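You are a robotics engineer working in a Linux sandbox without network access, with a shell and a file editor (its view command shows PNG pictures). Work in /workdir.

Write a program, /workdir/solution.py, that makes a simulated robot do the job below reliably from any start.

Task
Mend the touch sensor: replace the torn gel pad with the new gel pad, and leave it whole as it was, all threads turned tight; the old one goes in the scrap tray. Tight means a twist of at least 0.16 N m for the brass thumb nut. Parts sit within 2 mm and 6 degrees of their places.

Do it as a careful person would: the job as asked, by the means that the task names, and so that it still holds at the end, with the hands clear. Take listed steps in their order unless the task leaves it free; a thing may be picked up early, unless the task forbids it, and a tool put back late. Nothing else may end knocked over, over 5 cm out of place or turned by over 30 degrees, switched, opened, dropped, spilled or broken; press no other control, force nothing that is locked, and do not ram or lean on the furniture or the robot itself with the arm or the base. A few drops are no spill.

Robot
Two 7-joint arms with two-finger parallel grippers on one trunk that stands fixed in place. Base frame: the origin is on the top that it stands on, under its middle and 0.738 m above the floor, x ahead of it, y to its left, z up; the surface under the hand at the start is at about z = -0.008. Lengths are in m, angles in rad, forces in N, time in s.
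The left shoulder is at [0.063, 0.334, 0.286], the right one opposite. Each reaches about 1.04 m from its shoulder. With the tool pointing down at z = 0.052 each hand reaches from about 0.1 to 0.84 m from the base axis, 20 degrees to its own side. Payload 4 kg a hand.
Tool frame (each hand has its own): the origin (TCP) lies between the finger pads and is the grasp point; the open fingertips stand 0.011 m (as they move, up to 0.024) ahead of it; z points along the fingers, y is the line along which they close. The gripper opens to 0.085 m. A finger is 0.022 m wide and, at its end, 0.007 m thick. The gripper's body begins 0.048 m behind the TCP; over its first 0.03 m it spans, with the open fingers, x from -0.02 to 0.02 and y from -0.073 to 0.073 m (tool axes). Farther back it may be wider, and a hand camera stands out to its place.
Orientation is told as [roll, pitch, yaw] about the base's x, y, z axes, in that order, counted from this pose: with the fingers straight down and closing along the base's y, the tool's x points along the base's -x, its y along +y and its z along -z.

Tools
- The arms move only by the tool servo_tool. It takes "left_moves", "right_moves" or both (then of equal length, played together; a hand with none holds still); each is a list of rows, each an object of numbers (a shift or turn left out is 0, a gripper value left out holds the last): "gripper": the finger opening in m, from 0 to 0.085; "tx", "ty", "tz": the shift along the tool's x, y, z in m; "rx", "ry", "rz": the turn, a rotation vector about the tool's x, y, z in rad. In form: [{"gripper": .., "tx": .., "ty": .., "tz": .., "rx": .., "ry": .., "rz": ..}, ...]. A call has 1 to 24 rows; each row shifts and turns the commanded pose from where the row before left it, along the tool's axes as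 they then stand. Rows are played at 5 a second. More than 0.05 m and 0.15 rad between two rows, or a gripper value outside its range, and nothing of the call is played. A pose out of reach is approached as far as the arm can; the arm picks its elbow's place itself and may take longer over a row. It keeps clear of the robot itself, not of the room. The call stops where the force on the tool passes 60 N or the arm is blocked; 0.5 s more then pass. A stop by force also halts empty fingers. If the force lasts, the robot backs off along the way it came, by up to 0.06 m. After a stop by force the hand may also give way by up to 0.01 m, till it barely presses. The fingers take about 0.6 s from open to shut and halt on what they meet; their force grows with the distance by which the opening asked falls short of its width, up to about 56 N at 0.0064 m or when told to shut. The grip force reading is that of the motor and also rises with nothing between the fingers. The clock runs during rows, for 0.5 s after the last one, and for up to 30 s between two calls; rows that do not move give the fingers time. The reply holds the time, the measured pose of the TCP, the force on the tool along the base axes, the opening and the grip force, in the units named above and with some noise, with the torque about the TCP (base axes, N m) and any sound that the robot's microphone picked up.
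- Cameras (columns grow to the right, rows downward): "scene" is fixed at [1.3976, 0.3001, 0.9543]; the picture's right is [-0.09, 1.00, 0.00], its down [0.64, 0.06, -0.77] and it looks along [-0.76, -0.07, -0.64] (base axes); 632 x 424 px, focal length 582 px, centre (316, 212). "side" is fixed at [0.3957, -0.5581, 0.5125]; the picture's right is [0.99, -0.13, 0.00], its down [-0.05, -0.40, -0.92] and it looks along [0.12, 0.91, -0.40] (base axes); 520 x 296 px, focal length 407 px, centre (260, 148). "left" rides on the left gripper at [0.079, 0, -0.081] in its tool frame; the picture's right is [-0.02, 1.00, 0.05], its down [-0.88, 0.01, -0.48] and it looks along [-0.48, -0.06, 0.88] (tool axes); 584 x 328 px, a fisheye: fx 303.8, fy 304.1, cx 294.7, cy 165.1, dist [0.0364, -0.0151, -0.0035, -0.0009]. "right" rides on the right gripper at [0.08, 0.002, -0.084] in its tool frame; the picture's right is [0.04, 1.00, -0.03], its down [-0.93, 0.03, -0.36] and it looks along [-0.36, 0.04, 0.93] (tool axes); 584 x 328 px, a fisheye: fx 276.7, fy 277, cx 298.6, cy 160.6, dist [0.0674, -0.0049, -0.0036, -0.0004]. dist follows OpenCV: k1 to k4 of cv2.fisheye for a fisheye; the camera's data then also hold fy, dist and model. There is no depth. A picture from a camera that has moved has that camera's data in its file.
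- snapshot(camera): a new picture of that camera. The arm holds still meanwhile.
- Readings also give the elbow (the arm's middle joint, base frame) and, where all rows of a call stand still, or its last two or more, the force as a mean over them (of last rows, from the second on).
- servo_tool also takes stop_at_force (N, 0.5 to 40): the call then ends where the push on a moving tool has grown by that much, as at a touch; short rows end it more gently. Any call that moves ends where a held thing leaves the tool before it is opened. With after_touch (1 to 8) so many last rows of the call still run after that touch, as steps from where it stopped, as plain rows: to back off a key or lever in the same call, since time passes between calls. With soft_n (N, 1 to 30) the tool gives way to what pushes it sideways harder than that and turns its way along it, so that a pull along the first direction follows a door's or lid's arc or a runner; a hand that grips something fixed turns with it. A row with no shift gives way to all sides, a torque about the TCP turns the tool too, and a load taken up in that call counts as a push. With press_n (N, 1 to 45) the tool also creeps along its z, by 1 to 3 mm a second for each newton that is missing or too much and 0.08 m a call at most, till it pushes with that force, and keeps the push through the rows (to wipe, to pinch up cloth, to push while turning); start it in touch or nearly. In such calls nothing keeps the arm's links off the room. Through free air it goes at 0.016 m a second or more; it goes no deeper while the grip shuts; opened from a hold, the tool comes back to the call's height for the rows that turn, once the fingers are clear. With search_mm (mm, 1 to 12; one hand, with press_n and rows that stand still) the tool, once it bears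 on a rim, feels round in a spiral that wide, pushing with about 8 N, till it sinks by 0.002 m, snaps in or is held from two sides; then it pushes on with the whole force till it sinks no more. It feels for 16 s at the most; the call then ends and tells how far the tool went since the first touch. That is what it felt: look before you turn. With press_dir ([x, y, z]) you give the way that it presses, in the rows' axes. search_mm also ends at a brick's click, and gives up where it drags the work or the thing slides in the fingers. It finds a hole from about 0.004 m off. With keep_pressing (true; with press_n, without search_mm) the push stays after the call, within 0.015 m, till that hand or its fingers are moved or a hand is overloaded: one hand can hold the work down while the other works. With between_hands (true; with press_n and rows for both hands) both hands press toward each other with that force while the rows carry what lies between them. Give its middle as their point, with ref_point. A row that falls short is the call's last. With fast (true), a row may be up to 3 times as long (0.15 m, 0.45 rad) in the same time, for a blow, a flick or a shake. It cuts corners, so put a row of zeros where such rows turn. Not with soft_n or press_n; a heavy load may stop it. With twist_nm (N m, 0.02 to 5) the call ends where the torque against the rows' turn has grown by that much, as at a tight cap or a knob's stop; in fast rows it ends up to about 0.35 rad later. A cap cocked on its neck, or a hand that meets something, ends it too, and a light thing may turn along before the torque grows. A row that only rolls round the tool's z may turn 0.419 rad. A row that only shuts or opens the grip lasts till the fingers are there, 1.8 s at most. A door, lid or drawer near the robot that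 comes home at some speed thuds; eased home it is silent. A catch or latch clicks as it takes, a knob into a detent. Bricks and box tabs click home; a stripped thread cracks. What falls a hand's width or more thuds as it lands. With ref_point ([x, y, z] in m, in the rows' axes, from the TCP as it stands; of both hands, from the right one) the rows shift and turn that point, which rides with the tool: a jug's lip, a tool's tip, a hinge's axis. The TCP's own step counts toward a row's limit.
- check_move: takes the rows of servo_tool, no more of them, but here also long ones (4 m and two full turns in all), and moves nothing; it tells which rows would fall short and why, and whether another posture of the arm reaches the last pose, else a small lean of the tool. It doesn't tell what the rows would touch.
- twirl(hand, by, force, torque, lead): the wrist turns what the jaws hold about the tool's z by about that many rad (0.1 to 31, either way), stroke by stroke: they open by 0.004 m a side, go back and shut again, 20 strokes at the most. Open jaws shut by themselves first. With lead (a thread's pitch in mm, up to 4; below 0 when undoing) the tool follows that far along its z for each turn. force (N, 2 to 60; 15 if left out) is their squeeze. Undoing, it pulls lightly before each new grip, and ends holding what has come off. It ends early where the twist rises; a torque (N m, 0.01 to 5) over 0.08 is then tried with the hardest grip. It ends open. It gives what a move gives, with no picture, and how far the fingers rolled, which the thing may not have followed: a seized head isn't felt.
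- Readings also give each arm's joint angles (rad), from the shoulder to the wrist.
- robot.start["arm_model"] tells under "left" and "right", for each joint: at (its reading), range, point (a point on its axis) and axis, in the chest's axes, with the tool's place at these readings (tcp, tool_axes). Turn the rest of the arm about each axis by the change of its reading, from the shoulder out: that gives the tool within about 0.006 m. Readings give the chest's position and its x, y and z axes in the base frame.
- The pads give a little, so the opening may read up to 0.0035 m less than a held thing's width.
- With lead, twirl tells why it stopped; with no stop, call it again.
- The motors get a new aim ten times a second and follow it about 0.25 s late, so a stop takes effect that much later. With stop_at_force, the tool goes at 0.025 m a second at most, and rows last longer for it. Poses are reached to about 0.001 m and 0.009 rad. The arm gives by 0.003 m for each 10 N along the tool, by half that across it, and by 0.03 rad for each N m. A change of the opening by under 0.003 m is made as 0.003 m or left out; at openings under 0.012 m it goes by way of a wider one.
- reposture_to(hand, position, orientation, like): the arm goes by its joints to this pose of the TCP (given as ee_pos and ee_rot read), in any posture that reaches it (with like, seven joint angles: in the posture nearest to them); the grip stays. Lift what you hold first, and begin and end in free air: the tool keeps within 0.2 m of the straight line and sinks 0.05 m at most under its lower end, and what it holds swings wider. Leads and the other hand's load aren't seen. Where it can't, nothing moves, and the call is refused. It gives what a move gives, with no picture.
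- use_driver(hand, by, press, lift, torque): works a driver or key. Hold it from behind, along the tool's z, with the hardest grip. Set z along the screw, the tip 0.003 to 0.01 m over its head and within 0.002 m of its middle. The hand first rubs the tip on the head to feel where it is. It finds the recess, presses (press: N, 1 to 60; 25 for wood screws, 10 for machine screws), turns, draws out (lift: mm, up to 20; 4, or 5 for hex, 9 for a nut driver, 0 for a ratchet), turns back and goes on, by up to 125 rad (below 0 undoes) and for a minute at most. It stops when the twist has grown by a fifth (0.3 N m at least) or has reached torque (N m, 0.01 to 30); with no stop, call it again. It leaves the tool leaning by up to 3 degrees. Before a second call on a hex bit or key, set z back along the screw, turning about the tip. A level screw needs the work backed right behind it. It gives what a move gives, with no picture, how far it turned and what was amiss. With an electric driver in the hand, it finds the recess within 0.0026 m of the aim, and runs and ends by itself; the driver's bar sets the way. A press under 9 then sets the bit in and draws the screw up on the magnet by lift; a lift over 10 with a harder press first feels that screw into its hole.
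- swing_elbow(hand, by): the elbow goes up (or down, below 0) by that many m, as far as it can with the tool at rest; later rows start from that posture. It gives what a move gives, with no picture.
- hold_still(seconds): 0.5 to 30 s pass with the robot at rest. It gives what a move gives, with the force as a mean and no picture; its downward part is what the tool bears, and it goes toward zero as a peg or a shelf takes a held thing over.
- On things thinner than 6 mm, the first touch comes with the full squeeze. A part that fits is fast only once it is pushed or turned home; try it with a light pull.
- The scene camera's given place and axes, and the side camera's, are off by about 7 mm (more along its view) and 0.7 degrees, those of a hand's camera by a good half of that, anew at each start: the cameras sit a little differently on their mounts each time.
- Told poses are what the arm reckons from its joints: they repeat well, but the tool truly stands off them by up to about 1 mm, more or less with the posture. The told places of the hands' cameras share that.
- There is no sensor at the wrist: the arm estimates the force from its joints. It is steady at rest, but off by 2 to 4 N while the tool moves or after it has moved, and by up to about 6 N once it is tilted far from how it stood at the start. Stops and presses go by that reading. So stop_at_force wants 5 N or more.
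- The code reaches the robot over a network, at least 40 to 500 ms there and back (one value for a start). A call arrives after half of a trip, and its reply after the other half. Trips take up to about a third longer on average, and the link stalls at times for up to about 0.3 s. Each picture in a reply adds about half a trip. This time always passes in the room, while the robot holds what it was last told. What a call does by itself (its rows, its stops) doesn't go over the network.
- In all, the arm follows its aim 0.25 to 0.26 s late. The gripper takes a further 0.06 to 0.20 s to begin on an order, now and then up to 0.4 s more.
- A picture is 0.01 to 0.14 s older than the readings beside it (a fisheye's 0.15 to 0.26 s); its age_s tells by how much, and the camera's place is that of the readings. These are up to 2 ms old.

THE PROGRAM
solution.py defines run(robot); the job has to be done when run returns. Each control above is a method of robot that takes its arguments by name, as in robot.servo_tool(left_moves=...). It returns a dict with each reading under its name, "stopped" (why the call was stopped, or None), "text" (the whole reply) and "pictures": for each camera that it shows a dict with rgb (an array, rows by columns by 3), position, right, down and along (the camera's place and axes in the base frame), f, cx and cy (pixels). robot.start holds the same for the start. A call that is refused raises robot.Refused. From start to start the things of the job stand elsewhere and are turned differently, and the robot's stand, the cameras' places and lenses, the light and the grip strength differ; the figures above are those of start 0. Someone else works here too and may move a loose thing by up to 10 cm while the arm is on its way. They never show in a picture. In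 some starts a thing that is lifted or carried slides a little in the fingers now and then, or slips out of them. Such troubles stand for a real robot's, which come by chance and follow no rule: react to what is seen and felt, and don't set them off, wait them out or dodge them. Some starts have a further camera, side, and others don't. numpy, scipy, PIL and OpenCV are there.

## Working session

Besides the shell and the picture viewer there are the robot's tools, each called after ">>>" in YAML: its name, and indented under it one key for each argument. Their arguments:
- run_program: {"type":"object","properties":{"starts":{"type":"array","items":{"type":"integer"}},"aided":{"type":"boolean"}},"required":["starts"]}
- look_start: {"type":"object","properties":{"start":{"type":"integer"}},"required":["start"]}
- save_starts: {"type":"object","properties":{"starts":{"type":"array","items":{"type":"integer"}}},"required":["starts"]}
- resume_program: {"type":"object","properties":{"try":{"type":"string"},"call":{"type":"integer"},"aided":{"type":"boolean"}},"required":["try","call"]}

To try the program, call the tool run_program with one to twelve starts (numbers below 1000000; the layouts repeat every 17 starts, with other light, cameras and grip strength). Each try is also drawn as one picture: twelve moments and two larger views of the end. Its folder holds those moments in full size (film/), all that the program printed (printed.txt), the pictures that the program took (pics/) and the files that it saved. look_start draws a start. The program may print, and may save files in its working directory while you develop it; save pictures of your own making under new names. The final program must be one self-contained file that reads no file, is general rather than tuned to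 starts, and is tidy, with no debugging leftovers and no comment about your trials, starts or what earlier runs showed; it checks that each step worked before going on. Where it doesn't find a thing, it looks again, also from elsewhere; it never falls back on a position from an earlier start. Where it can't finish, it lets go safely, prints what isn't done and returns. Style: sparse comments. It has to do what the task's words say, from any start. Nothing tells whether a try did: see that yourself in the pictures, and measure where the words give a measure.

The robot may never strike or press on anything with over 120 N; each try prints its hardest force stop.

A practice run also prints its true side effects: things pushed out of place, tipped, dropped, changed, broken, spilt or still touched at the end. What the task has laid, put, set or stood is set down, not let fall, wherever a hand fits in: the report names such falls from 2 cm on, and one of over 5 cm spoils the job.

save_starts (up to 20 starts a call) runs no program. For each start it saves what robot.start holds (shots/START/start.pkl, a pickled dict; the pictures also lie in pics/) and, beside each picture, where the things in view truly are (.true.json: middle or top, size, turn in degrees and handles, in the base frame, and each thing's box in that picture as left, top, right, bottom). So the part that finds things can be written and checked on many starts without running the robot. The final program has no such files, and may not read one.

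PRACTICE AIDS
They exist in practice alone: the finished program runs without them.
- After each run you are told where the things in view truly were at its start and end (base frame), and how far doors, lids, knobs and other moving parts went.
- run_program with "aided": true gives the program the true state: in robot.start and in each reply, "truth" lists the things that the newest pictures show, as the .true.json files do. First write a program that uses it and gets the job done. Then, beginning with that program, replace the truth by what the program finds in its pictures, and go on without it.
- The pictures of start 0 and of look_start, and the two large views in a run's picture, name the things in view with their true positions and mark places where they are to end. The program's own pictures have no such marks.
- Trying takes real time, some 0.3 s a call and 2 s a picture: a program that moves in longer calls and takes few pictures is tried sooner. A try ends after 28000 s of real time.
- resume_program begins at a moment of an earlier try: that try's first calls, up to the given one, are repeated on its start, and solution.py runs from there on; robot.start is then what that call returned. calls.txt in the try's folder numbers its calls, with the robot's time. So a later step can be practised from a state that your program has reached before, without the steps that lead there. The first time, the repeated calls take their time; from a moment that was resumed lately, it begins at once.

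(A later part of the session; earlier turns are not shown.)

```bash
cd /workdir; cat src/f_arm.py src/g_bench.py
```

```text
# ---------------------------------------------------------------- the arms

def rows_along(poses):
    steps = [inv(A) @ B for A, B in zip(poses, poses[1:])]
    return [dict(zip(("tx", "ty", "tz", "rx", "ry", "rz"), map(float, [*S[:3, 3], *turn_of(S)]))) for S in steps]


class Arm:
    WRIST = np.array([0, 0, -0.31])
    UPPER_ARM, FOREARM = 0.42, 0.314
    BEHIND_HAND = np.vstack([lattice(box(0.03, 0.035, -0.11, -0.065, x=0.085), 0.015),
                             lattice(box(0.048, 0.048, -0.25, -0.1), 0.04),
                             lattice(box(0.065, 0.065, -0.37, -0.25), 0.05)])

    def __init__(self, robot, hand):
        self.robot, self.hand = robot, hand
        model = robot.start["arm_model"][hand]
        self.shoulder = np.add(robot.start["chest position"], [*model["point"][0][:2], model["point"][1][2]])
        self.sense = np.sign(model["axis"][0][2])
        self.snapped = False
        self.read(robot.start)
        self.forget_aim()
        self.mount = inv(self.pose) @ View(robot.start["pictures"][hand]).told
        self.fix = np.eye(4)
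        self.stowed = False

    def read(self, reply):
        keys = "ee_pos", "ee_rot", "finger_gap", "grasp_force", "joint angles", "elbow"
        position, angles, self.gap, self.squeeze, self.joints, self.elbow = (reply[f"{self.hand}_{k}"] for k in keys)
        self.pose = frame(position, Rotation.from_euler("xyz", angles).as_rotvec()) @ FINGERS_DOWN
        self.stopped, self.text = reply["stopped"] or "", reply["text"]
        self.snapped |= "snap" in self.text

    def forget_aim(self, strained=False):
        """Go on from the measured pose. Under strain the commanded one lies elsewhere, as the next move shows."""
        self.aim, self.readings = self.pose, 0 if strained else 1

    def bearing(self, point):
        return np.arctan2(*(point - self.shoulder)[1::-1])

    def twist(self, pose):
        """The wrist's roll, from the middle of its range."""
        return wrap(yaw_of(pose) - self.bearing(apply(pose, self.WRIST)) - np.pi)

    def strain(self, pose):
        """How awkward a pose is: twisted, leaning, far, near, or with a straight wrist. Infinite if out of reach."""
        if pose[2, 2] > -0.4 or abs(slant_of(pose)) > 0.95:
            return np.inf
        wrist, twist = apply(pose, self.WRIST) - self.shoulder, abs(self.twist(pose))
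        span, radius = norm(wrist), norm(wrist[:2])
        if not 0.26 < span < 0.71 or radius < 0.17 or twist > 2.4:
            return np.inf
        forearm = np.arcsin(wrist[2] / span) - np.arccos(
            (self.FOREARM ** 2 + span ** 2 - self.UPPER_ARM ** 2) / (2 * self.FOREARM * span))
        bend = forearm - np.arctan2(pose[2, 2], pose[:2, 2] @ wrist[:2] / radius)
        if bend < 0.1:
            return np.inf
        return (0.5 * twist ** 2 + 3 * abs(lean_of(pose)) + 6 * abs(slant_of(pose))
                + 30 * max(0, span - 0.66) + 8 * max(0, 0.4 - bend))

    def tangled(self):
        return abs(self.joints[4]) > 1.6 or self.joints[5] < 0

    def raise_elbow(self, slack=0.3):
        wrist = apply(self.pose, self.WRIST) - self.shoulder
        upright, plane = np.cross(wrist, UP), np.cross(wrist, self.elbow - self.shoulder)
        if upright @ plane < np.cos(slack) * norm(upright) * norm(plane):
            before = self.pose
            self.read(self.robot.swing_elbow(hand=self.hand, by=0.3))
            note(norm((before - self.pose)[:3, 3]) > 0.002 and ("   elbow moved the tool", (before - self.pose)[:3, 3]))
            self.forget_aim()

    def sweep(self, start, end):
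        """Poses from start to end that wind the wrist the right way and keep off the arm's own base."""
        roll = self.sense * self.joints[6]
        a, b = ([*(apply(T, self.WRIST) - self.shoulder), self.twist(T), lean_of(T), slant_of(T)]
                for T in (start, end))
        a[3] = roll + wrap(a[3] - roll)
        count = min(16, int(max(apart(start, end) / 0.039, norm(np.subtract(a, b)[3:]) / 0.25)) + 1)
        nearest, poses = min(0.3, norm(a[:2]), norm(b[:2])), []
        for x, y, z, twist, lean, slant in np.linspace(a, b, count + 1)[1:-1]:
            out = max(1, nearest / np.hypot(x, y))
            wrist = self.shoulder + [x * out, y * out, z]
            poses.append(tool(wrist, self.bearing(wrist) + np.pi + twist, lean, slant) @ frame(-self.WRIST))
        return [start, *poses, end]

    def can_follow(self, poses):
        try:
            reply = self.robot.check_move(**{f"{self.hand}_moves": rows_along([self.aim, *poses])})
        except self.robot.Refused:
            return False
        note("short" in reply["text"] and ("   check", reply["text"][:150], poses[-1][:3, 3]))
        return "short" not in reply["text"]

    def servo(self, rows, **options):
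        self.read(self.robot.servo_tool(**{f"{self.hand}_moves": rows}, **options))
        if self.stopped:
            self.forget_aim()

    def move(self, *goals, gap=None, step=0.04, rest=0, touch=None):
        """Go through the goals. With touch (N), tell whether something was met on the way."""
        path = [self.aim]
        for goal in goals:
            start, change = path[-1], inv(path[-1]) @ goal
            count = int(np.ceil(max(norm(change[:3, 3]) / step, norm(turn_of(change)) / 0.135, 0.1)))
            path += [between(start, goal, (k + 1) / count) for k in range(count)]
        path += path[-1:] * rest
        for first in range(1, len(path), 24):
            piece = path[first:first + 24]
            rows = rows_along([self.aim, *piece])
            if gap is not None:
                rows[0]["gripper"] = float(gap)
            self.aim = piece[-1]
            self.servo(rows, **({"stop_at_force": touch} if touch else {}))
            if touch and "force" in self.stopped:
                return True
            if self.stopped:
                raise Trouble(self.stopped)
            if not touch:
                self.check_aim()
        return False

    def check_aim(self):
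        miss = inv(self.aim) @ self.pose
        if self.readings and (norm(miss[:3, 3]) > 4 * MM or norm(turn_of(miss)) > 0.028):
            self.forget_aim(strained=True)
            note("   miss", miss[:3, 3], turn_of(miss))
            raise Trouble("the arm fell short")
        # Rows add to the commanded pose, which the readings only scatter around.
        self.readings += 1
        self.aim = between(self.aim, self.pose, 1 / min(self.readings, 12))

    def touch_down(self, goal, step=2 * MM, beyond=0.012, early=MM):
        """Sink to the goal and beyond until something bears the tool; a stop that comes early must repeat."""
        for _ in range(4):
            before = self.pose[2, 3]
            if not self.move(raised(goal, -beyond), step=step, touch=7):
                return False
            note("   touch at", round((self.pose - goal)[2, 3] / MM, 1), np.round((self.pose - goal)[:2, 3] / MM, 1))
            if not goal[2, 3] + early < self.pose[2, 3] < before - MM:
                break
        return True

    def press(self, force, **options):
        self.servo([{"tz": 0.0}] * 8, press_n=force, **options)
        note("   press", force, options, self.pose[:3, 3], self.stopped[28:70], self.text.split("first touch")[1:])
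        self.forget_aim(strained=not self.stopped)

    def pull_up(self, rise):
        """Rise slowly, and aim higher for as long as something holds the tool back."""
        start = self.pose[2, 3]
        for _ in range(4):
            self.servo(rows_along([raised(self.aim, dz) for dz in np.linspace(0, rise, 13)]) + [{"tz": 0.0}] * 4)
            if self.stopped or self.pose[2, 3] > start + rise / 2:
                break
        note("   pull", (self.pose[2, 3] - start) / MM, self.stopped)
        self.forget_aim(strained=not self.stopped)
        if "left the tool" in self.stopped or self.pose[2, 3] < start + rise / 2:
            raise Trouble(self.stopped or "it is stuck")

    def grip(self, gap):
        self.servo([{"gripper": float(np.clip(gap, 0, 0.085))}, {"tz": 0.0}, {"tz": 0.0}])

    def twirl(self, **options):
        self.read(self.robot.twirl(hand=self.hand, **options))
        note("   twirl", options, self.pose[:3, 3], self.gap, self.stopped, self.text.split("fingers rolled")[-1][:8])
        self.forget_aim()

    def reposture(self, radius, height, lean):
        """Untwist the arm, with the wrist at that radius and height and at its present bearing."""
        bearing = self.bearing(apply(self.pose, self.WRIST))
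        wrist = apply(level(self.shoulder * [1, 1, 0], bearing), (radius, 0, height))
        pose = tool(wrist, bearing + np.pi, lean) @ frame(-self.WRIST)
        if self.pose[2, 3] < 0.4:
            self.move(at_height(self.aim, 0.42))
        self.read(self.robot.reposture_to(
            hand=self.hand, position=pose[:3, 3].tolist(),
            orientation=Rotation.from_matrix((pose @ FINGERS_DOWN)[:3, :3]).as_euler("xyz").tolist(),
            like=[float(self.sense * bearing), 0.2, 0.0, 1.2, 0.0, 1.2, 0.0]))
        note("   reposture", self.hand, self.joints, self.stopped)
        self.forget_aim()

    def stow(self):
        if not self.stowed:
            self.reposture(0.2, 0.9, 1.2)
            self.stowed = True

    def unstow(self):
        self.reposture(0.38, 0.73, 0.2)
        self.stowed = False

    def view(self):
        return View(self.robot.snapshot(camera=self.hand)["pictures"][self.hand], self)


# ---------------------------------------------------------------- the bench: what is where, and ways across it

class Bench:
    def __init__(self, robot):
        self.robot = robot
        self.arms = [Arm(robot, "left"), Arm(robot, "right")]
        self.arm = self.table = self.tray = self.held = self.grasp = None
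        self.base, self.hood = Part("base", "base"), Part("dust hood", "hood")
        self.nuts = [Part("first thumb nut", "nut"), Part("second thumb nut", "nut")]
        self.plate, self.ring = Part("clamp plate", "plate"), Part("light ring", "ring")
        self.torn, self.new = Part("torn gel pad", "pad"), Part("new gel pad", "pad")
        self.parts = [self.base, self.hood, *self.nuts, self.plate, self.ring, self.torn, self.new]
        self.sights = []

    @property
    def ground(self):
        return self.base.pose[2, 3]

    def solids(self, without=None):
        found = [solid for part in self.parts if part.pose is not None and part not in (without, self.held)
                 for solid in part.solids()]
        return found + (tray_solids(*self.tray) if self.tray else [])

    def hand_points(self, poses, gap):
        points = np.vstack([Arm.BEHIND_HAND, *(lattice(b, 0.012) for b in hand_boxes(gap))])
        return np.vstack([apply(T, points) for T in poses])

    def hazard(self, points):
        return self.table.read(self.table.hazard, points) if self.table else np.full(len(points), TALLEST)

    def route(self, goal, gap):
        """Up, across and down to the goal, as low as is clear."""
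        start = self.arm.aim
        if apart(start, goal) < 0.006 and norm(turn_of(inv(start) @ goal)) < 0.1:
            return [at_height(start, max(start[2, 3], goal[2, 3])), goal]
        way = self.arm.sweep(at_height(start, 0), at_height(goal, 0))
        points = self.hand_points(way, max(gap, self.arm.gap))
        if self.held:
            points = np.vstack([points, *(apply(T @ inv(self.grasp.pose), self.held.body) for T in way)])
        below = np.maximum(tops(points, grown(self.solids(), (0.015, 0.015, 0))), self.hazard(points))
        unforeseen = 0.055 if apart(start, goal) > 0.06 else 0.01
        height = max((np.maximum(below, unforeseen) - points[:, 2]).max() + 0.02, min(start[2, 3], goal[2, 3]))
        heights = np.linspace(max(height, start[2, 3]), max(height, goal[2, 3]), len(way))
        return [*(raised(T, z) for T, z in zip(way, heights)), goal]

    def risk(self, pose, gap):
        points = self.hand_points([pose], gap)
        return max(0, (self.hazard(points) - points[:, 2]).max())

    def attainable(self, poses, gap, without=None, margin=0.0):
        """Those of the tool poses that the hand can get to, the ones clear of anything unknown first."""
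        solids, clear = grown(self.solids(without), (3 * MM, 3 * MM, 0)), []
        for pose in itertools.islice((T for T in poses if np.isfinite(self.arm.strain(T))), 120):
            low = raised(pose, -margin)
            points, risk = self.hand_points([low], gap), self.risk(low, gap)
            below = np.maximum(tops(points, solids), self.ground if self.table else -1)
            if (points[:, 2] > below - MM).all() and not (margin and risk):
                clear.append((np.ceil(risk / 0.015), pose))
        for pose in cheapest(clear)[:30]:
            if self.arm.can_follow(self.route(pose, gap)):
                note(self.risk(pose, gap) > 0 and ("   risk", self.risk(pose, gap)))
                yield pose

    def go(self, goal, gap=None):
        arm = self.arm
        way = self.route(goal, gap or arm.gap)[:-1]
        while len(way) > 2 and abs(arm.twist(goal) - arm.twist(arm.aim)) + 4 * apart(goal, arm.aim) > 1:
            arm.move(*way[:8], gap=gap)
            arm.raise_elbow()
            way = way[8:] or way[-1:]
        risk = self.risk(goal, gap or arm.gap)
        arm.move(*way, raised(goal, min(risk, way[-1][2, 3] - goal[2, 3])), gap=gap, rest=2)
        if risk and arm.move(goal, rest=2, touch=10):
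            raise Trouble("something is in the hand's way")

    def look(self, point, distance, twist, lean=0.35, aside=0.0):
        """A picture of a place from about that distance and side, or None."""
        arm = self.arm
        gap = None if self.held else 0.085
        if arm.tangled() and not self.held:
            arm.unstow()
        back = frame(-apply(arm.mount, np.array([aside, -0.12, 1]) * distance))
        poses = [raised(tool(point, arm.bearing(point) + np.pi + twist + turn, lean + nod) @ back, higher)
                 for higher, nod, turn in itertools.product((0, 0.06, 0.13), (0, 0.25, -0.35, -0.7), (0, -0.5, 0.5))]
        for pose in itertools.islice(self.attainable(poses, gap or arm.gap, margin=0.02), 3):
            try:
                self.go(pose, gap)
                return arm.view()
            except Trouble:
                if self.held:
                    raise
        return None

    def looks(self, point, distance, *angles):
        return filter(None, (self.look(point, distance, *np.atleast_1d(angle)) for angle in angles))

    # ------------------------------------------------------------ the sensor

    def place_of(self, part):
        side = 2 * self.nuts.index(part) - 1 if part.kind == "nut" else 0
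        return side * STUD_X, 0, part.drawing.get("seat", 0)

    def add_sights(self, views):
        shown = [self.hood] if self.hood.seated else [self.plate, *self.nuts]
        for view, part in itertools.product(views, [self.base, *shown]):
            others = [] if part is self.hood else grown(self.solids(part), (0, 0, -MM))
            self.sights.append((view, part, self.place_of(part), others))

    def set_sensor(self, pose, scale):
        for part in self.parts:
            built_in = part is not self.new and part.pose is part.seat
            part.resize(scale)
            part.seat = pose @ frame(np.array(self.place_of(part)) * scale * MM)
            if built_in:
                part.pose = part.seat

    def fit_sensor(self, free, reaches):
        pose = fit(self.sights, self.base.pose, free, reaches)
        self.set_sensor(pose, self.base.scale)
        scores = [agreement(view, part, part.seat, others) for view, part, _, others in self.sights]
        note("sensor", pose[:3, 3], np.degrees(yaw_of(pose)), self.base.scale, self.arm.fix[:3, 3], turn_of(self.arm.fix), np.round(scores, 2))
        return np.mean(scores)

    def rough_places(self):
        yield from hood_places([View(p) for p in self.robot.start["pictures"].values()])[:2]
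        for arm in self.arms:
            arm.stow()
        cameras = self.robot.start["pictures"]
        yield from hood_places([View(self.robot.snapshot(camera=c)["pictures"][c]) for c in cameras])[:3]

    def use(self, arm):
        for other in self.arms:
            if other is not arm:
                other.stow()
        if arm is not self.arm or arm.stowed:
            arm.unstow()
        self.arm = arm

    def find_sensor(self):
        """Find the closed sensor from high up; gives the pictures."""
        for place in self.rough_places():
            self.use(min(self.arms, key=lambda arm: abs(norm((place - arm.shoulder)[:2]) - 0.45)))
            views = list(self.looks(place, 0.37, 0, (-1.1, 0.35, 0.25), (1.1, 0.35, 0.25)))
            for view in views:
                outline_seen = footprint(view, "orange", 0.043, 0.093, (0.095, 0.055), (0.145, 0.095))
                if outline_seen is None:
                    continue
                self.arm.fix[:], self.sights = np.eye(4), []
                self.set_sensor(at_height(outline_seen[0], -0.005), outline_seen[1][0] / 0.119)
                self.add_sights([view])
                self.fit_sensor(FLAT + (2,) + SCALE, (10, 6, 4))
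                self.sights = []
                self.add_sights(views)
                if self.fit_sensor(FLAT + (2,) + SCALE + MOUNT, (16, 12, 8, 5, 3, 2, 2)) > 0.6:
                    return views
        raise Trouble("the sensor was not found")

    def touch_table(self):
        """The table's height where the shut fingers meet it."""
        arm = self.arm
        spots = [(cost, spot @ tool(UP * (tip_reach(0) + 0.03), 0)) for cost, spot in self.free_spots(self.nuts[0])]
        poses = cheapest((cost + arm.strain(T), T) for cost, T in spots)
        for pose in itertools.islice(self.attainable(poses, 0, margin=0.03), 0, 12, 4):
            self.go(pose, 0.0)
            arm.move(raised(pose, -0.023), step=0.005, touch=10)
            touched = arm.touch_down(raised(pose, -0.03), step=MM, early=-1)
            height = arm.pose[2, 3] - tip_reach(0)
            note("table", height, self.ground)
            if touched and abs(height - self.ground) < 5 * MM:
                return height
        raise Trouble("the table was not felt where it was seen")

    def measure_studs(self):
        first = len(self.sights)
        self.add_sights(self.looks(self.plate.pose[:3, 3], 0.17, (-1.2, 0), (0, 0), (1.2, 0)))
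        self.fit_sensor(FLAT + SCALE + MOUNT, (4, 3, 2, 2))
        self.sights = [sight for sight in self.sights[first:] if sight[1] is not self.base]
        if not self.sights or self.fit_sensor(FLAT, (3, 2, 2)) < 0.5:
            raise Trouble("the clamp plate and its nuts were not seen under the hood")

    def survey(self):
        """Pictures from several sides and a touch fix the sensor's pose and size, and the camera's mount."""
        views = self.find_sensor()
        self.spot_tray(views)
        self.table = Table(views, self.base.pose, self.solids())
        self.add_sights(self.looks(apply(self.hood.pose, (0, 0, 0.02)), 0.22,
                                   (1.3, -0.1), (0, 0.35, 0.5), (0, 0.35, -0.5), (-1.3, -0.1)))
        self.fit_sensor(FLAT + (2,) + SCALE + MOUNT, (8, 5, 3, 2, 2))
        self.set_sensor(at_height(self.base.pose, self.touch_table()), self.base.scale)
        self.fit_sensor(FLAT + SCALE + MOUNT, (5, 3, 2, 2))
        self.find(self.new, self.base.pose[:3, 3], views)
        if not self.spot_tray(views):
            self.find_tray()
        views += self.looks(self.tray[0][:3, 3], 0.45, 0.9, -0.6)
        self.table = Table(views, self.base.pose, self.solids())
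        note(dump(self, views))

    # ------------------------------------------------------------ loose things

    def free_spots(self, part):
        table = self.table
        standing = [np.zeros(3), *(arm.shoulder * [1, 1, 0] for arm in self.arms)]
        solids = self.solids(part) + (grown(self.new.solids(), 0.03) if part is self.hood else [])
        free = table.mask & (tops(table.grid, grown(solids, table.CELL)) < -0.5)
        for foot in standing:
            free &= norm(table.grid - foot) > 0.1
        room = ndimage.distance_transform_edt(free) * table.CELL
        # The top certainly spans what stands on it.
        known = np.vstack([standing, *(apply(T, corners(b)) for T, b in self.solids())])
        span = cv2.convexHull(np.float32(known[:, :2]))
        centres = table.grid[::3, ::3][room[::3, ::3] > 0.025] * [1, 1, 0] + self.ground * UP
        loose = [solid for solid in solids if apart(solid[0], self.base.pose) > 0.05]
        loose = tops(table.grid, grown(loose, min(0.026, part.size[1] / 2))) > -0.5
        passing = table.read(loose * 1.0, np.linspace(self.base.pose[:3, 3], centres, 20)).mean(0)
        beyond = np.array([max(0, -cv2.pointPolygonTest(span, tuple(map(float, c[:2])), True)) for c in centres])
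        reach = norm((centres - self.arm.shoulder)[:, :2])
        costs = ((4 + 8 * passing) * norm(centres - self.base.pose[:3, 3]) + 10 * beyond
                 + 12 * np.maximum(0, 0.1 - table.read(table.inside, centres))
                 + 30 * np.maximum(0, abs(reach - 0.46) - 0.14))
        rim, spots = lattice(box(*part.size[:2] / 2, 0, 0), 0.015), []
        for yaw in yaw_of(self.base.pose) + all_round(8):
            margin = table.read(room, centres[:, None] + apply(level((0, 0, 0), yaw), rim)).min(1)
            total = costs + 100 * np.maximum(0, 0.032 - margin) + 100 * (margin < 0.015)
            spots += [(total[k], level(centres[k], yaw)) for k in np.argsort(total)[:16:2] if total[k] < 100]
        return spots

    def scan(self, centre, distance):
        """Pictures of a place from several sides, then of the table around it."""
        yield from self.looks(centre, distance, 0, 1.2)
        yield from self.looks(centre, 0.45, -1.2, 0)
        for bearing in all_round(6):
            point = apply(level(centre, bearing), (0.27, 0, 0))
            if self.table.read(self.table.outside, point[None])[0] < 0.08:
                yield from self.looks(point, 0.4, 0)

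    def spot_tray(self, views):
        for view in views:
            tray = footprint(view, "yellow", self.ground + 0.004, self.ground + 0.026, (0.11, 0.08), (0.19, 0.14))
            if tray:
                self.tray = tray
                note("tray", tray[0][:3, 3], np.degrees(yaw_of(tray[0])), tray[1])
                return True
        return False

    def find_tray(self):
        if not self.spot_tray(self.scan((self.tray[0] if self.tray else self.base.pose)[:3, 3], 0.36)):
            raise Trouble("the scrap tray was not found")
        return self.tray[0][:3, 3]

    def fallen(self, view, part, pixel, heights):
        """Rough poses of the part, lying anyhow near that pixel on things of those heights."""
        others, (upright, *tilted) = self.solids(part), part.postures()
        ways = [*itertools.product(heights, tilted), *((z + dz, upright) for z in heights for dz in (0, 0.012, 0.024))]
        found = []
        for z, posture in ways:
            rise = apply(posture, part.middle)[2]
            found += search(view, part, view.on_plane(pixel, z + rise) - rise * UP, posture, 0.035, others, 3)
        return cheapest(found)[:10]

    def deck(self, part):
        """The height of the sensor's top as it is built up now."""
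        return tops(apply(self.base.pose, [(0, 0.021, 0)]), self.solids(part))[0]

    def likeliest(self, views, part, poses):
        """Those of the poses that the views bear out; one that floats or is sunk into something counts less."""
        others, found = self.solids(part), []
        for pose in poses:
            score = min(agreement(view, part, pose, others) for view in views)
            body = apply(pose, part.body)
            air = (body[:, 2] - np.maximum(tops(body, grown(others, (-2 * MM, -2 * MM, 0))), self.ground)).min()
            doubt = 0.04 * (tilt_of(pose) > 0.3)
            if doubt or apart(pose, part.seat) > 3 * MM:
                doubt += np.clip((abs(air) - MM) * (40 if len(views) > 1 else 5), 0, 0.2)
            if score > 0.5 and body[:, 2].min() > self.ground - (0.006 if len(views) > 1 else 0.03):
                found.append((doubt - score, pose))
        note("   likeliest", len(views), part.name, [(round(-s, 2), apply(T, part.middle), round(np.degrees(tilt_of(T)))) for s, T in sorted(found, key=lambda i: i[0])[:3]])
        return cheapest(found)

    def sightings(self, view, part, centre):
        """Poses in which the part may be lying in this picture, the likeliest first."""
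        others = self.solids(part)
        found = search(view, part, [*centre[:2], self.ground], np.eye(4), 0.75 * view.eye[2], others, 12)
        poses = [fit_part([view], part, T, others) for _, T in found if self.could_lie(part, T)]
        alike = [s for s in others if part.colour in ("pale", "metal") or apart(s[0], self.base.pose) > 0.01]
        rough = self.fallen(view, part, view.project(self.plate.seat[:3, 3]), [self.deck(part)])
        for pixel in self.table.patches(view, part, grown(alike, 2 * MM))[:3]:
            rough += self.fallen(view, part, pixel, [self.ground])
        poses += [fit_part([view], part, T, others, free=FREE) for T in (part.seat, *rough) if self.could_lie(part, T)]
        return self.likeliest([view], part, poses)

    def could_lie(self, part, pose):
        """Amid bare table, not inside the sensor, and not where its twin is."""
        middle, face = apply(pose, part.middle), apply(pose, part.face)
        around = middle + np.array(circle(norm(part.size[:2]) / 2 / MM + 22, 0))[:, :3] * MM
        others = [other for other in self.parts if other is not part and other.pose is not None]
        sensor = [solid for other in others if other.seated for solid in other.solids()]
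        twins = [apply(other.pose, other.middle) for other in others if other.kind == part.kind]
        return ((self.table.read(self.table.outside, around) < 0.004).mean() > 0.35
                and (tops(face, sensor) < face[:, 2] + 0.003).mean() > 0.7
                and all(norm(middle[:2] - twin[:2]) > 0.012 for twin in twins))

    def confirm(self, part, pose):
        """Take a close look from two sides, and if the part is there or near by, keep its pose."""
        others, middle = self.solids(part), apply(pose, part.middle)
        views, rough, heights = [], [pose], [self.ground]
        if apart(pose, self.base.pose) < 0.1:
            rough += [part.seat]
            heights += [self.ground + self.base.boxes[0, 1, 2], self.deck(part)]
        for view in self.looks(middle, 0.2, (-0.7, 0.05), (0.7, 0.05)):
            views.append(view)
            rough += self.fallen(view, part, view.project(middle), heights)
            poses = (fit_part(views, part, T, others, free=FREE, reaches=(4, 3, 2, 2)) for T in rough)
            poses = [T for T in poses if self.could_lie(part, T) and self.right_one(view, part, T)]
            poses = self.likeliest(views, part, poses)
            if not poses:
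                return False
        if not views:
            return False
        pose = self.levelled(views, part, poses[0])
        if part.pose is not None and np.trace((inv(part.pose) @ pose)[:2, :2]) < 0:
            pose = pose @ level((0, 0, 0), np.pi)
        part.pose, part.strayed = pose, False
        note("   confirm", part.name, pose[:3, 3], np.degrees([yaw_of(pose), tilt_of(pose)]))
        return True

    def levelled(self, views, part, pose):
        """The pose laid flat, at the height of the table or the seat if near, where the views allow that."""
        others = self.solids(part)

        def score(T):
            return min(agreement(view, part, T, others) for view in views)

        if tilt_of(pose) * part.size[0] > 9 * MM:
            return pose
        x, y, foot = apply(pose, part.middle) - part.middle
        heights = [z for z in (self.ground, part.seat[2, 3], foot) if abs(z - foot) < 2 * MM]
        flat = (fit_part(views, part, level((x, y, z), yaw_of(pose)), others) for z in heights)
        return next((T for T in flat if score(T) > score(pose) - 0.15), pose)

    def right_one(self, view, part, pose):
        if part.kind == "pad" and tilt_of(pose) < 0.5 and shows_tear(view, part, pose) != (part is self.torn):
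            return False
        return looks_like(view, part, pose, self.solids(part))

    def find(self, part, centre, views=()):
        tried = []
        for view in itertools.chain(views, self.scan(centre, 0.3)):
            before = len(tried)
            for pose in self.sightings(view, part, centre):
                near = [apart(pose, other) < 0.025 for other in tried]
                if len(tried) < before + 2 and sum(near) < 2 and not any(near[before:]):
                    if self.confirm(part, pose):
                        return
                    tried.append(pose)
        raise Lost(f"the {part.name} was not found")
```

```bash
cd /workdir; cat src/h_job.py; ls dev; cat dev/build.py dev/ed.py
```

```text
# ---------------------------------------------------------------- the repair

class Repair(Bench):
    PLAY = 0.014
    TIGHT = 0.26

    def grasps(self, part):
        """The ways to take a part, as (cost, tool pose in the part's frame)."""
        yaws = np.linspace(0, 2 * np.pi, 12 if part.kind == "nut" else 2, endpoint=False)
        leans = [0] if self.on_stud(part) else (0, 0.2, -0.2, 0.4, -0.4, 0.6)
        shifts = (0, 0.025, -0.025) if part.kind in ("plate", "ring") else [0]
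        found = []
        for yaw, lean, shift, rise in itertools.product(yaws, leans, shifts, (0, 2.5 * MM)):
            tips = part.tips + rise + 0.011 * abs(np.sin(lean))
            found.append((120 * abs(shift) + 1200 * rise,
                          tool((shift, 0, tips), yaw, lean) @ frame(-UP * tip_reach(part.width))))
        return found

    def on_stud(self, part):
        return part.kind == "nut" and apart(part.pose, part.seat) < 2.5 * MM and tilt_of(part.pose) < 0.3

    def ranked(self, goals, grasp):
        """Tool poses for (cost, pose) goals of a part in that grasp, with their cost, the best first."""
        poses = [(cost + self.arm.strain(goal @ grasp), goal @ grasp) for cost, goal in goals]
        return sorted(poses, key=lambda item: item[0])

    def destination(self, part, goals, grasp):
        poses = (pose for _, pose in self.ranked(goals, grasp))
        return next(self.attainable(poses, part.width + self.PLAY, part), None)

    def plan(self, part, goals):
        """A grasp that serves both where the part lies and at one of the goals, or None."""
        options = [(cost + self.ranked(goals, grasp)[0][0], part.pose @ grasp) for cost, grasp in self.grasps(part)]
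        poses = (pose for _, pose in self.ranked(options, np.eye(4)))
        for pose in itertools.islice(self.attainable(poses, part.width + self.PLAY, part), 8):
            if self.destination(part, goals, inv(part.pose) @ pose) is not None:
                return inv(part.pose) @ pose
        return None

    # ------------------------------------------------------------ goals

    def tray_spots(self, part):
        pose, size = self.tray
        return [(20 * abs(x), pose @ level((x, 0, 0), yaw))
                for x in (0, -size[0] / 6, size[0] / 6) for yaw in np.arange(12) * np.pi / 6]

    def seats(self, part):
        turns = np.linspace(0, 2 * np.pi, 12 if part.kind == "nut" else 2, endpoint=False)
        as_it_was = part.kind not in ("nut", "pad")
        return [(2.5 * turn * as_it_was, part.seat @ level((0, 0, 0), turn)) for turn in turns]

    def set_aside(self, part):
        return part.pose[2, 3] < self.ground + 0.03 and apart(part.pose, self.base.pose) > 0.05

    def in_tray(self, part):
        pose, size = self.tray
        points = np.vstack([apply(inv(pose) @ T, corners(b)) for T, b in part.solids()])
        return (np.abs(points[:, :2]) < size / 2).all() and points[:, 2].min() < 0.006

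    def installed(self, part):
        return part.seated and (part.fastened or part.kind not in ("nut", "hood"))

    # ------------------------------------------------------------ handling

    def inspect(self, part, grasp):
        """Look at the part from just above that grasp, and correct its pose."""
        gap, others = min(0.085, part.width + 0.03), self.solids(part)
        above = next(self.attainable((raised(part.pose @ grasp, dz) for dz in (0.06, 0.045, 0.08, 0.03)), gap), None)
        part.strayed = True
        if above is None:
            raise Trouble("there is no room to look at it")
        self.go(above, gap)
        view = self.arm.view()
        poses = [fit_part([view], part, part.pose, others, free=(2,) if self.on_stud(part) else FLAT, reaches=reaches)
                 for reaches in ((3, 2, 2), (8, 5, 3, 2), (16, 10, 5, 3, 2))]
        scores = [agreement(view, part, pose, others) - 0.03 * k for k, pose in enumerate(poses)]
        pose = poses[np.argmax(scores)]
        note("inspect", part.name, np.round(scores, 2), pose[:3, 3], np.round((inv(part.pose) @ pose)[:3, 3] / MM, 1), round(np.degrees(yaw_of(inv(part.pose) @ pose)), 1))
        if max(scores) < 0.65 or not self.right_one(view, part, pose):
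            raise Trouble("it is not seen where it should be")
        part.pose, part.strayed = pose, False

    def holds(self, part):
        return self.arm.squeeze > 8 and abs(self.arm.gap - part.width) < 3 * MM

    def pick(self, part, grasp):
        arm, screwed = self.arm, self.on_stud(part)
        pose = self.over_stud(part, yaw_of(part.pose @ grasp), 5.5 * MM) if screwed else part.pose @ grasp
        self.go(raised(pose, 0.04), part.width + self.PLAY)
        part.strayed, part.fastened = True, False
        if arm.touch_down(pose, step=5 * MM, beyond=0) and arm.pose[2, 3] > pose[2, 3] + 2 * MM:
            raise Trouble("something is in the fingers' way")
        if screwed:
            self.unscrew(part)
        arm.grip(part.width - 0.011)
        note("   grip", arm.gap, arm.squeeze, part.width, np.round((inv(pose) @ arm.pose)[:3, 3] / MM, 1), "twist", round(arm.twist(pose), 2), round(lean_of(pose), 2), np.round(grasp[:3, 3] / MM))
        if not self.holds(part):
            raise Trouble("the fingers missed it")
        self.held, self.in_hand = part, inv(grasp)
        if not screwed:
            self.in_hand[[0, 2], 3] = (inv(arm.pose) @ part.pose)[[0, 2], 3]

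    def lift(self):
        if apart(self.arm.pose, self.base.pose) < 0.06:
            self.arm.pull_up(0.03)
        else:
            self.arm.move(raised(self.arm.aim, 0.03), step=0.01)

    def carry(self, goals, hover):
        """Take the held part to above the best of the goals; gives the tool's pose at the goal."""
        pose = self.destination(self.held, goals, inv(self.in_hand))
        if pose is None:
            raise Trouble("its place is out of reach")
        self.go(raised(pose, hover))
        return pose

    def release(self, height=None):
        part, arm = self.held, self.arm
        pose = arm.pose @ self.in_hand
        part.pose = level([*pose[:2, 3], pose[2, 3] if height is None else height], yaw_of(pose))
        self.held = None
        arm.grip(part.width + self.PLAY)
        arm.move(raised(arm.aim, 0.03), step=0.01)

    def set_down(self, pose):
        if not self.arm.touch_down(pose):
            raise Trouble("nothing bears it there")
        self.release((pose @ self.in_hand)[2, 3])

    def put_aside(self, part):
        self.lift()
        self.set_down(self.carry(self.free_spots(part), 0.025))

    def put_in_tray(self, part):
        self.lift()
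        for _ in range(3):
            pose = self.carry(self.tray_spots(part), 0.04)
            if tray_shown(self.arm.view(), *self.tray, grown(part.solids(self.arm.pose @ self.in_hand), 0.005)):
                return self.set_down(pose)
            self.find_tray()
        raise Trouble("the tray is not under it")

    def check_grip(self):
        """See that the held part lies in the fingers as it was taken, or only hangs a little lower."""
        arm, part, others = self.arm, self.held, self.solids()
        view, start = arm.view(), arm.pose @ self.in_hand
        if part.kind == "nut":
            start = start @ level((0, 0, 0), yaw_of(inv(self.in_hand)))
        poses = [fit_part([view], part, start, others, free=(0, 2), reaches=reaches)
                 for reaches in ((3, 2, 2), (8, 5, 3, 2), (20, 12, 6, 3, 2))]
        scores = [agreement(view, part, pose, others) - 0.04 * k for k, pose in enumerate(poses)]
        aside, _, up = (inv(start) @ poses[np.argmax(scores)])[:3, 3]
        note("   in hand", np.round(scores, 2), round(aside / MM, 1), round(up / MM, 1))
        sag = 3 * MM if part.kind in ("nut", "pad") else part.proud
        if not self.holds(part) or max(scores) < 0.45 or abs(aside) > 3 * MM or -up > sag:
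            raise Trouble("it lies badly in the fingers")

    def put_on_seat(self, part):
        arm = self.arm
        self.lift()
        stud_top = tops(self.nuts[0].seat[None, :3, 3], self.solids())[0]
        pose = self.carry(self.seats(part), stud_top + 0.015 - part.seat[2, 3])
        self.check_grip()
        arm.snapped = False
        doubtful = part.proud - 2.2 * MM * (part.kind == "nut")
        arm.touch_down(pose, step=1.5 * MM, early=doubtful)
        before = np.inf
        while pose[2, 3] + doubtful < arm.pose[2, 3] < before - 1.5 * MM:
            before = arm.pose[2, 3]
            arm.press(12, search_mm=3)
        if arm.pose[2, 3] > pose[2, 3] + part.proud:
            raise Trouble("it did not go on")
        if part.kind == "nut":
            return self.screw_on(part)
        if part is self.hood:
            self.snap_on(part)
        self.release(part.seat[2, 3])

    def snap_on(self, hood):
        arm = self.arm
        for force in (20, 34, 45):
            arm.press(force)
            if arm.snapped:
                break
        else:
            arm.servo([{"tz": 0.5 * MM}] * 5 + [{"tz": 0.0}] * 3)
        arm.press(3)
        hood.fastened = arm.snapped

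    # ------------------------------------------------------------ the nuts

    def over_stud(self, nut, yaw, tips):
        """The tool's pose with the fingertips that high over the plate, where they pass over the gel."""
        return tool(nut.seat[:3, 3] + UP * (tips + tip_reach(nut.width)), yaw)

    def unscrew(self, nut):
        arm = self.arm
        for k in range(14):
            arm.twirl(by=-31.0, lead=-1.0, force=30 if k < 3 else 60)
            if "come off" in arm.stopped:
                return
            if "nothing" in arm.stopped:
                break
            arm.move(self.over_stud(nut, yaw_of(arm.pose), 5.5 * MM), gap=nut.width + 0.01)
        raise Trouble("it did not come off its stud")

    def screw_on(self, nut):
        arm = self.arm
        self.held, nut.pose = None, raised(nut.seat, 0)
        for k in range(8):
            arm.twirl(by=12.5 if k else 5.0, lead=1.0, torque=self.TIGHT, force=30)
            nut.fastened = "twist" in arm.stopped
            if arm.stopped:
                break
            arm.move(self.over_stud(nut, yaw_of(arm.pose), 7.5 * MM))
        arm.grip(nut.width + self.PLAY)
        arm.move(raised(arm.aim, 0.03), step=0.01)

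    # ------------------------------------------------------------ the steps

    def free_hand(self):
        """Set down whatever is still held, and rise."""
        arm, part = self.arm, self.held
        if part and arm.squeeze > 8:
            try:
                return self.put_aside(part)
            except Trouble as trouble:
                print(f"{part.name}: {trouble}")
            if self.held and arm.squeeze > 8:
                arm.touch_down(at_height(arm.aim, self.ground), step=3 * MM, beyond=0)
                self.release()
        if self.held:
            pose = arm.pose @ self.in_hand
            part.pose = at_height(pose, max(self.ground, *tops(apply(pose, part.face), self.solids())))
            self.held = None
        arm.grip(arm.gap + self.PLAY)
        arm.move(raised(arm.aim, 0.04), step=0.01)

    def bring(self, part, goals, put, done):
        """Move the part, until it has been set down and is seen to be where it belongs."""
        note("=== bring", part.name, put.__name__)
        placed = False
        for _ in range(10):
            try:
                if part.strayed and not self.confirm(part, part.pose):
                    self.find(part, part.pose[:3, 3])
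                if placed and done(part):
                    return
                grasp, way = self.plan(part, goals(part)), put
                if grasp is None:
                    grasp, way = self.plan(part, self.free_spots(part)), self.put_aside
                if grasp is None:
                    raise Lost(f"the {part.name} cannot be grasped where it lies")
                self.inspect(part, grasp)
                placed = False
                self.pick(part, grasp)
                way(part)
                placed = True
                self.inspect(part, inv(self.in_hand))
                part.strayed = not done(part)
            except (Trouble, self.robot.Refused) as trouble:
                print(f"{part.name}: {trouble}")
                self.free_hand()
        raise Lost(f"the {part.name} could not be brought to its place")

    def take_off(self, part):
        self.bring(part, self.free_spots, self.put_aside, self.set_aside)
        if part is self.hood:
            self.measure_studs()

    def scrap(self, part):
        self.find_tray()
        self.bring(part, self.tray_spots, self.put_in_tray, self.in_tray)

    def install(self, part):
        self.bring(part, self.seats, self.put_on_seat, self.installed)


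def run(robot):
    job = Repair(robot)
    covers = [job.hood, *job.nuts, job.plate, job.ring]
    steps = ([("take off", job.take_off, part) for part in covers] + [("scrap", job.scrap, job.torn)]
             + [("fit", job.install, part) for part in (job.new, *covers[::-1])])
    try:
        job.survey()
        while steps:
            _, step, part = steps[0]
            step(part)
            steps.pop(0)
        print("The sensor is mended, and the torn pad is in the scrap tray.")
    except (Lost, Trouble, robot.Refused) as reason:
        print(f"Stopped: {reason}.")
        print("Not done: " + ", ".join(f"{verb} the {part.name}" for verb, _, part in steps) + ".")
    try:
        if job.table:
            job.free_hand()
    except (Trouble, robot.Refused) as reason:
        print(f"The hand could not be drawn back: {reason}.")
build.py
calls.py
drop1.py
drop2.py
drops.py
e1.py
e2.py
e3.py
ed.py
lint.py
m1.py
m2.py
m3.py
m4.py
m5.py
mkslip.py
mont.py
moved.py
only_survey.py
s1
stats.py
t1.py
t2.py
t3.py
t4.py
t5.py
t6.py
t7.py
t8.py
t9.py
tables.py
tail.py
util.py
x1.py
x2.py
x3.py
x4.py
x5.py
x6.py
xlib.py
import glob,sys,re
s=''.join(open(f).read() for f in sorted(glob.glob('/workdir/src/*.py')))
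if 'final' in sys.argv:
    s=''.join(l for l in s.splitlines(True) if not l.lstrip().startswith('note('))
else:
    s+=open('/workdir/dev/tail.py').read()
    for f in sys.argv[1:]: s+=open(f).read()
compile(s,'solution.py','exec')
open('/workdir/solution.py','w').write(s); print(len(s.splitlines()),'lines')
class F:
    def __init__(s,n): s.p='/workdir/src/'+n; s.s=open(s.p).read()
    def r(s,a,b):
        assert s.s.count(a)==1,(s.s.count(a),a); s.s=s.s.replace(a,b); s.w(); return s
    def cut(s,a,b,new=''):
        i=s.s.index(a); j=s.s.index(b,i+1); old=s.s[i:j]; s.s=s.s[:i]+new+s.s[j:]; s.w(); return old
    def w(s): open(s.p,'w').write(s.s)
```

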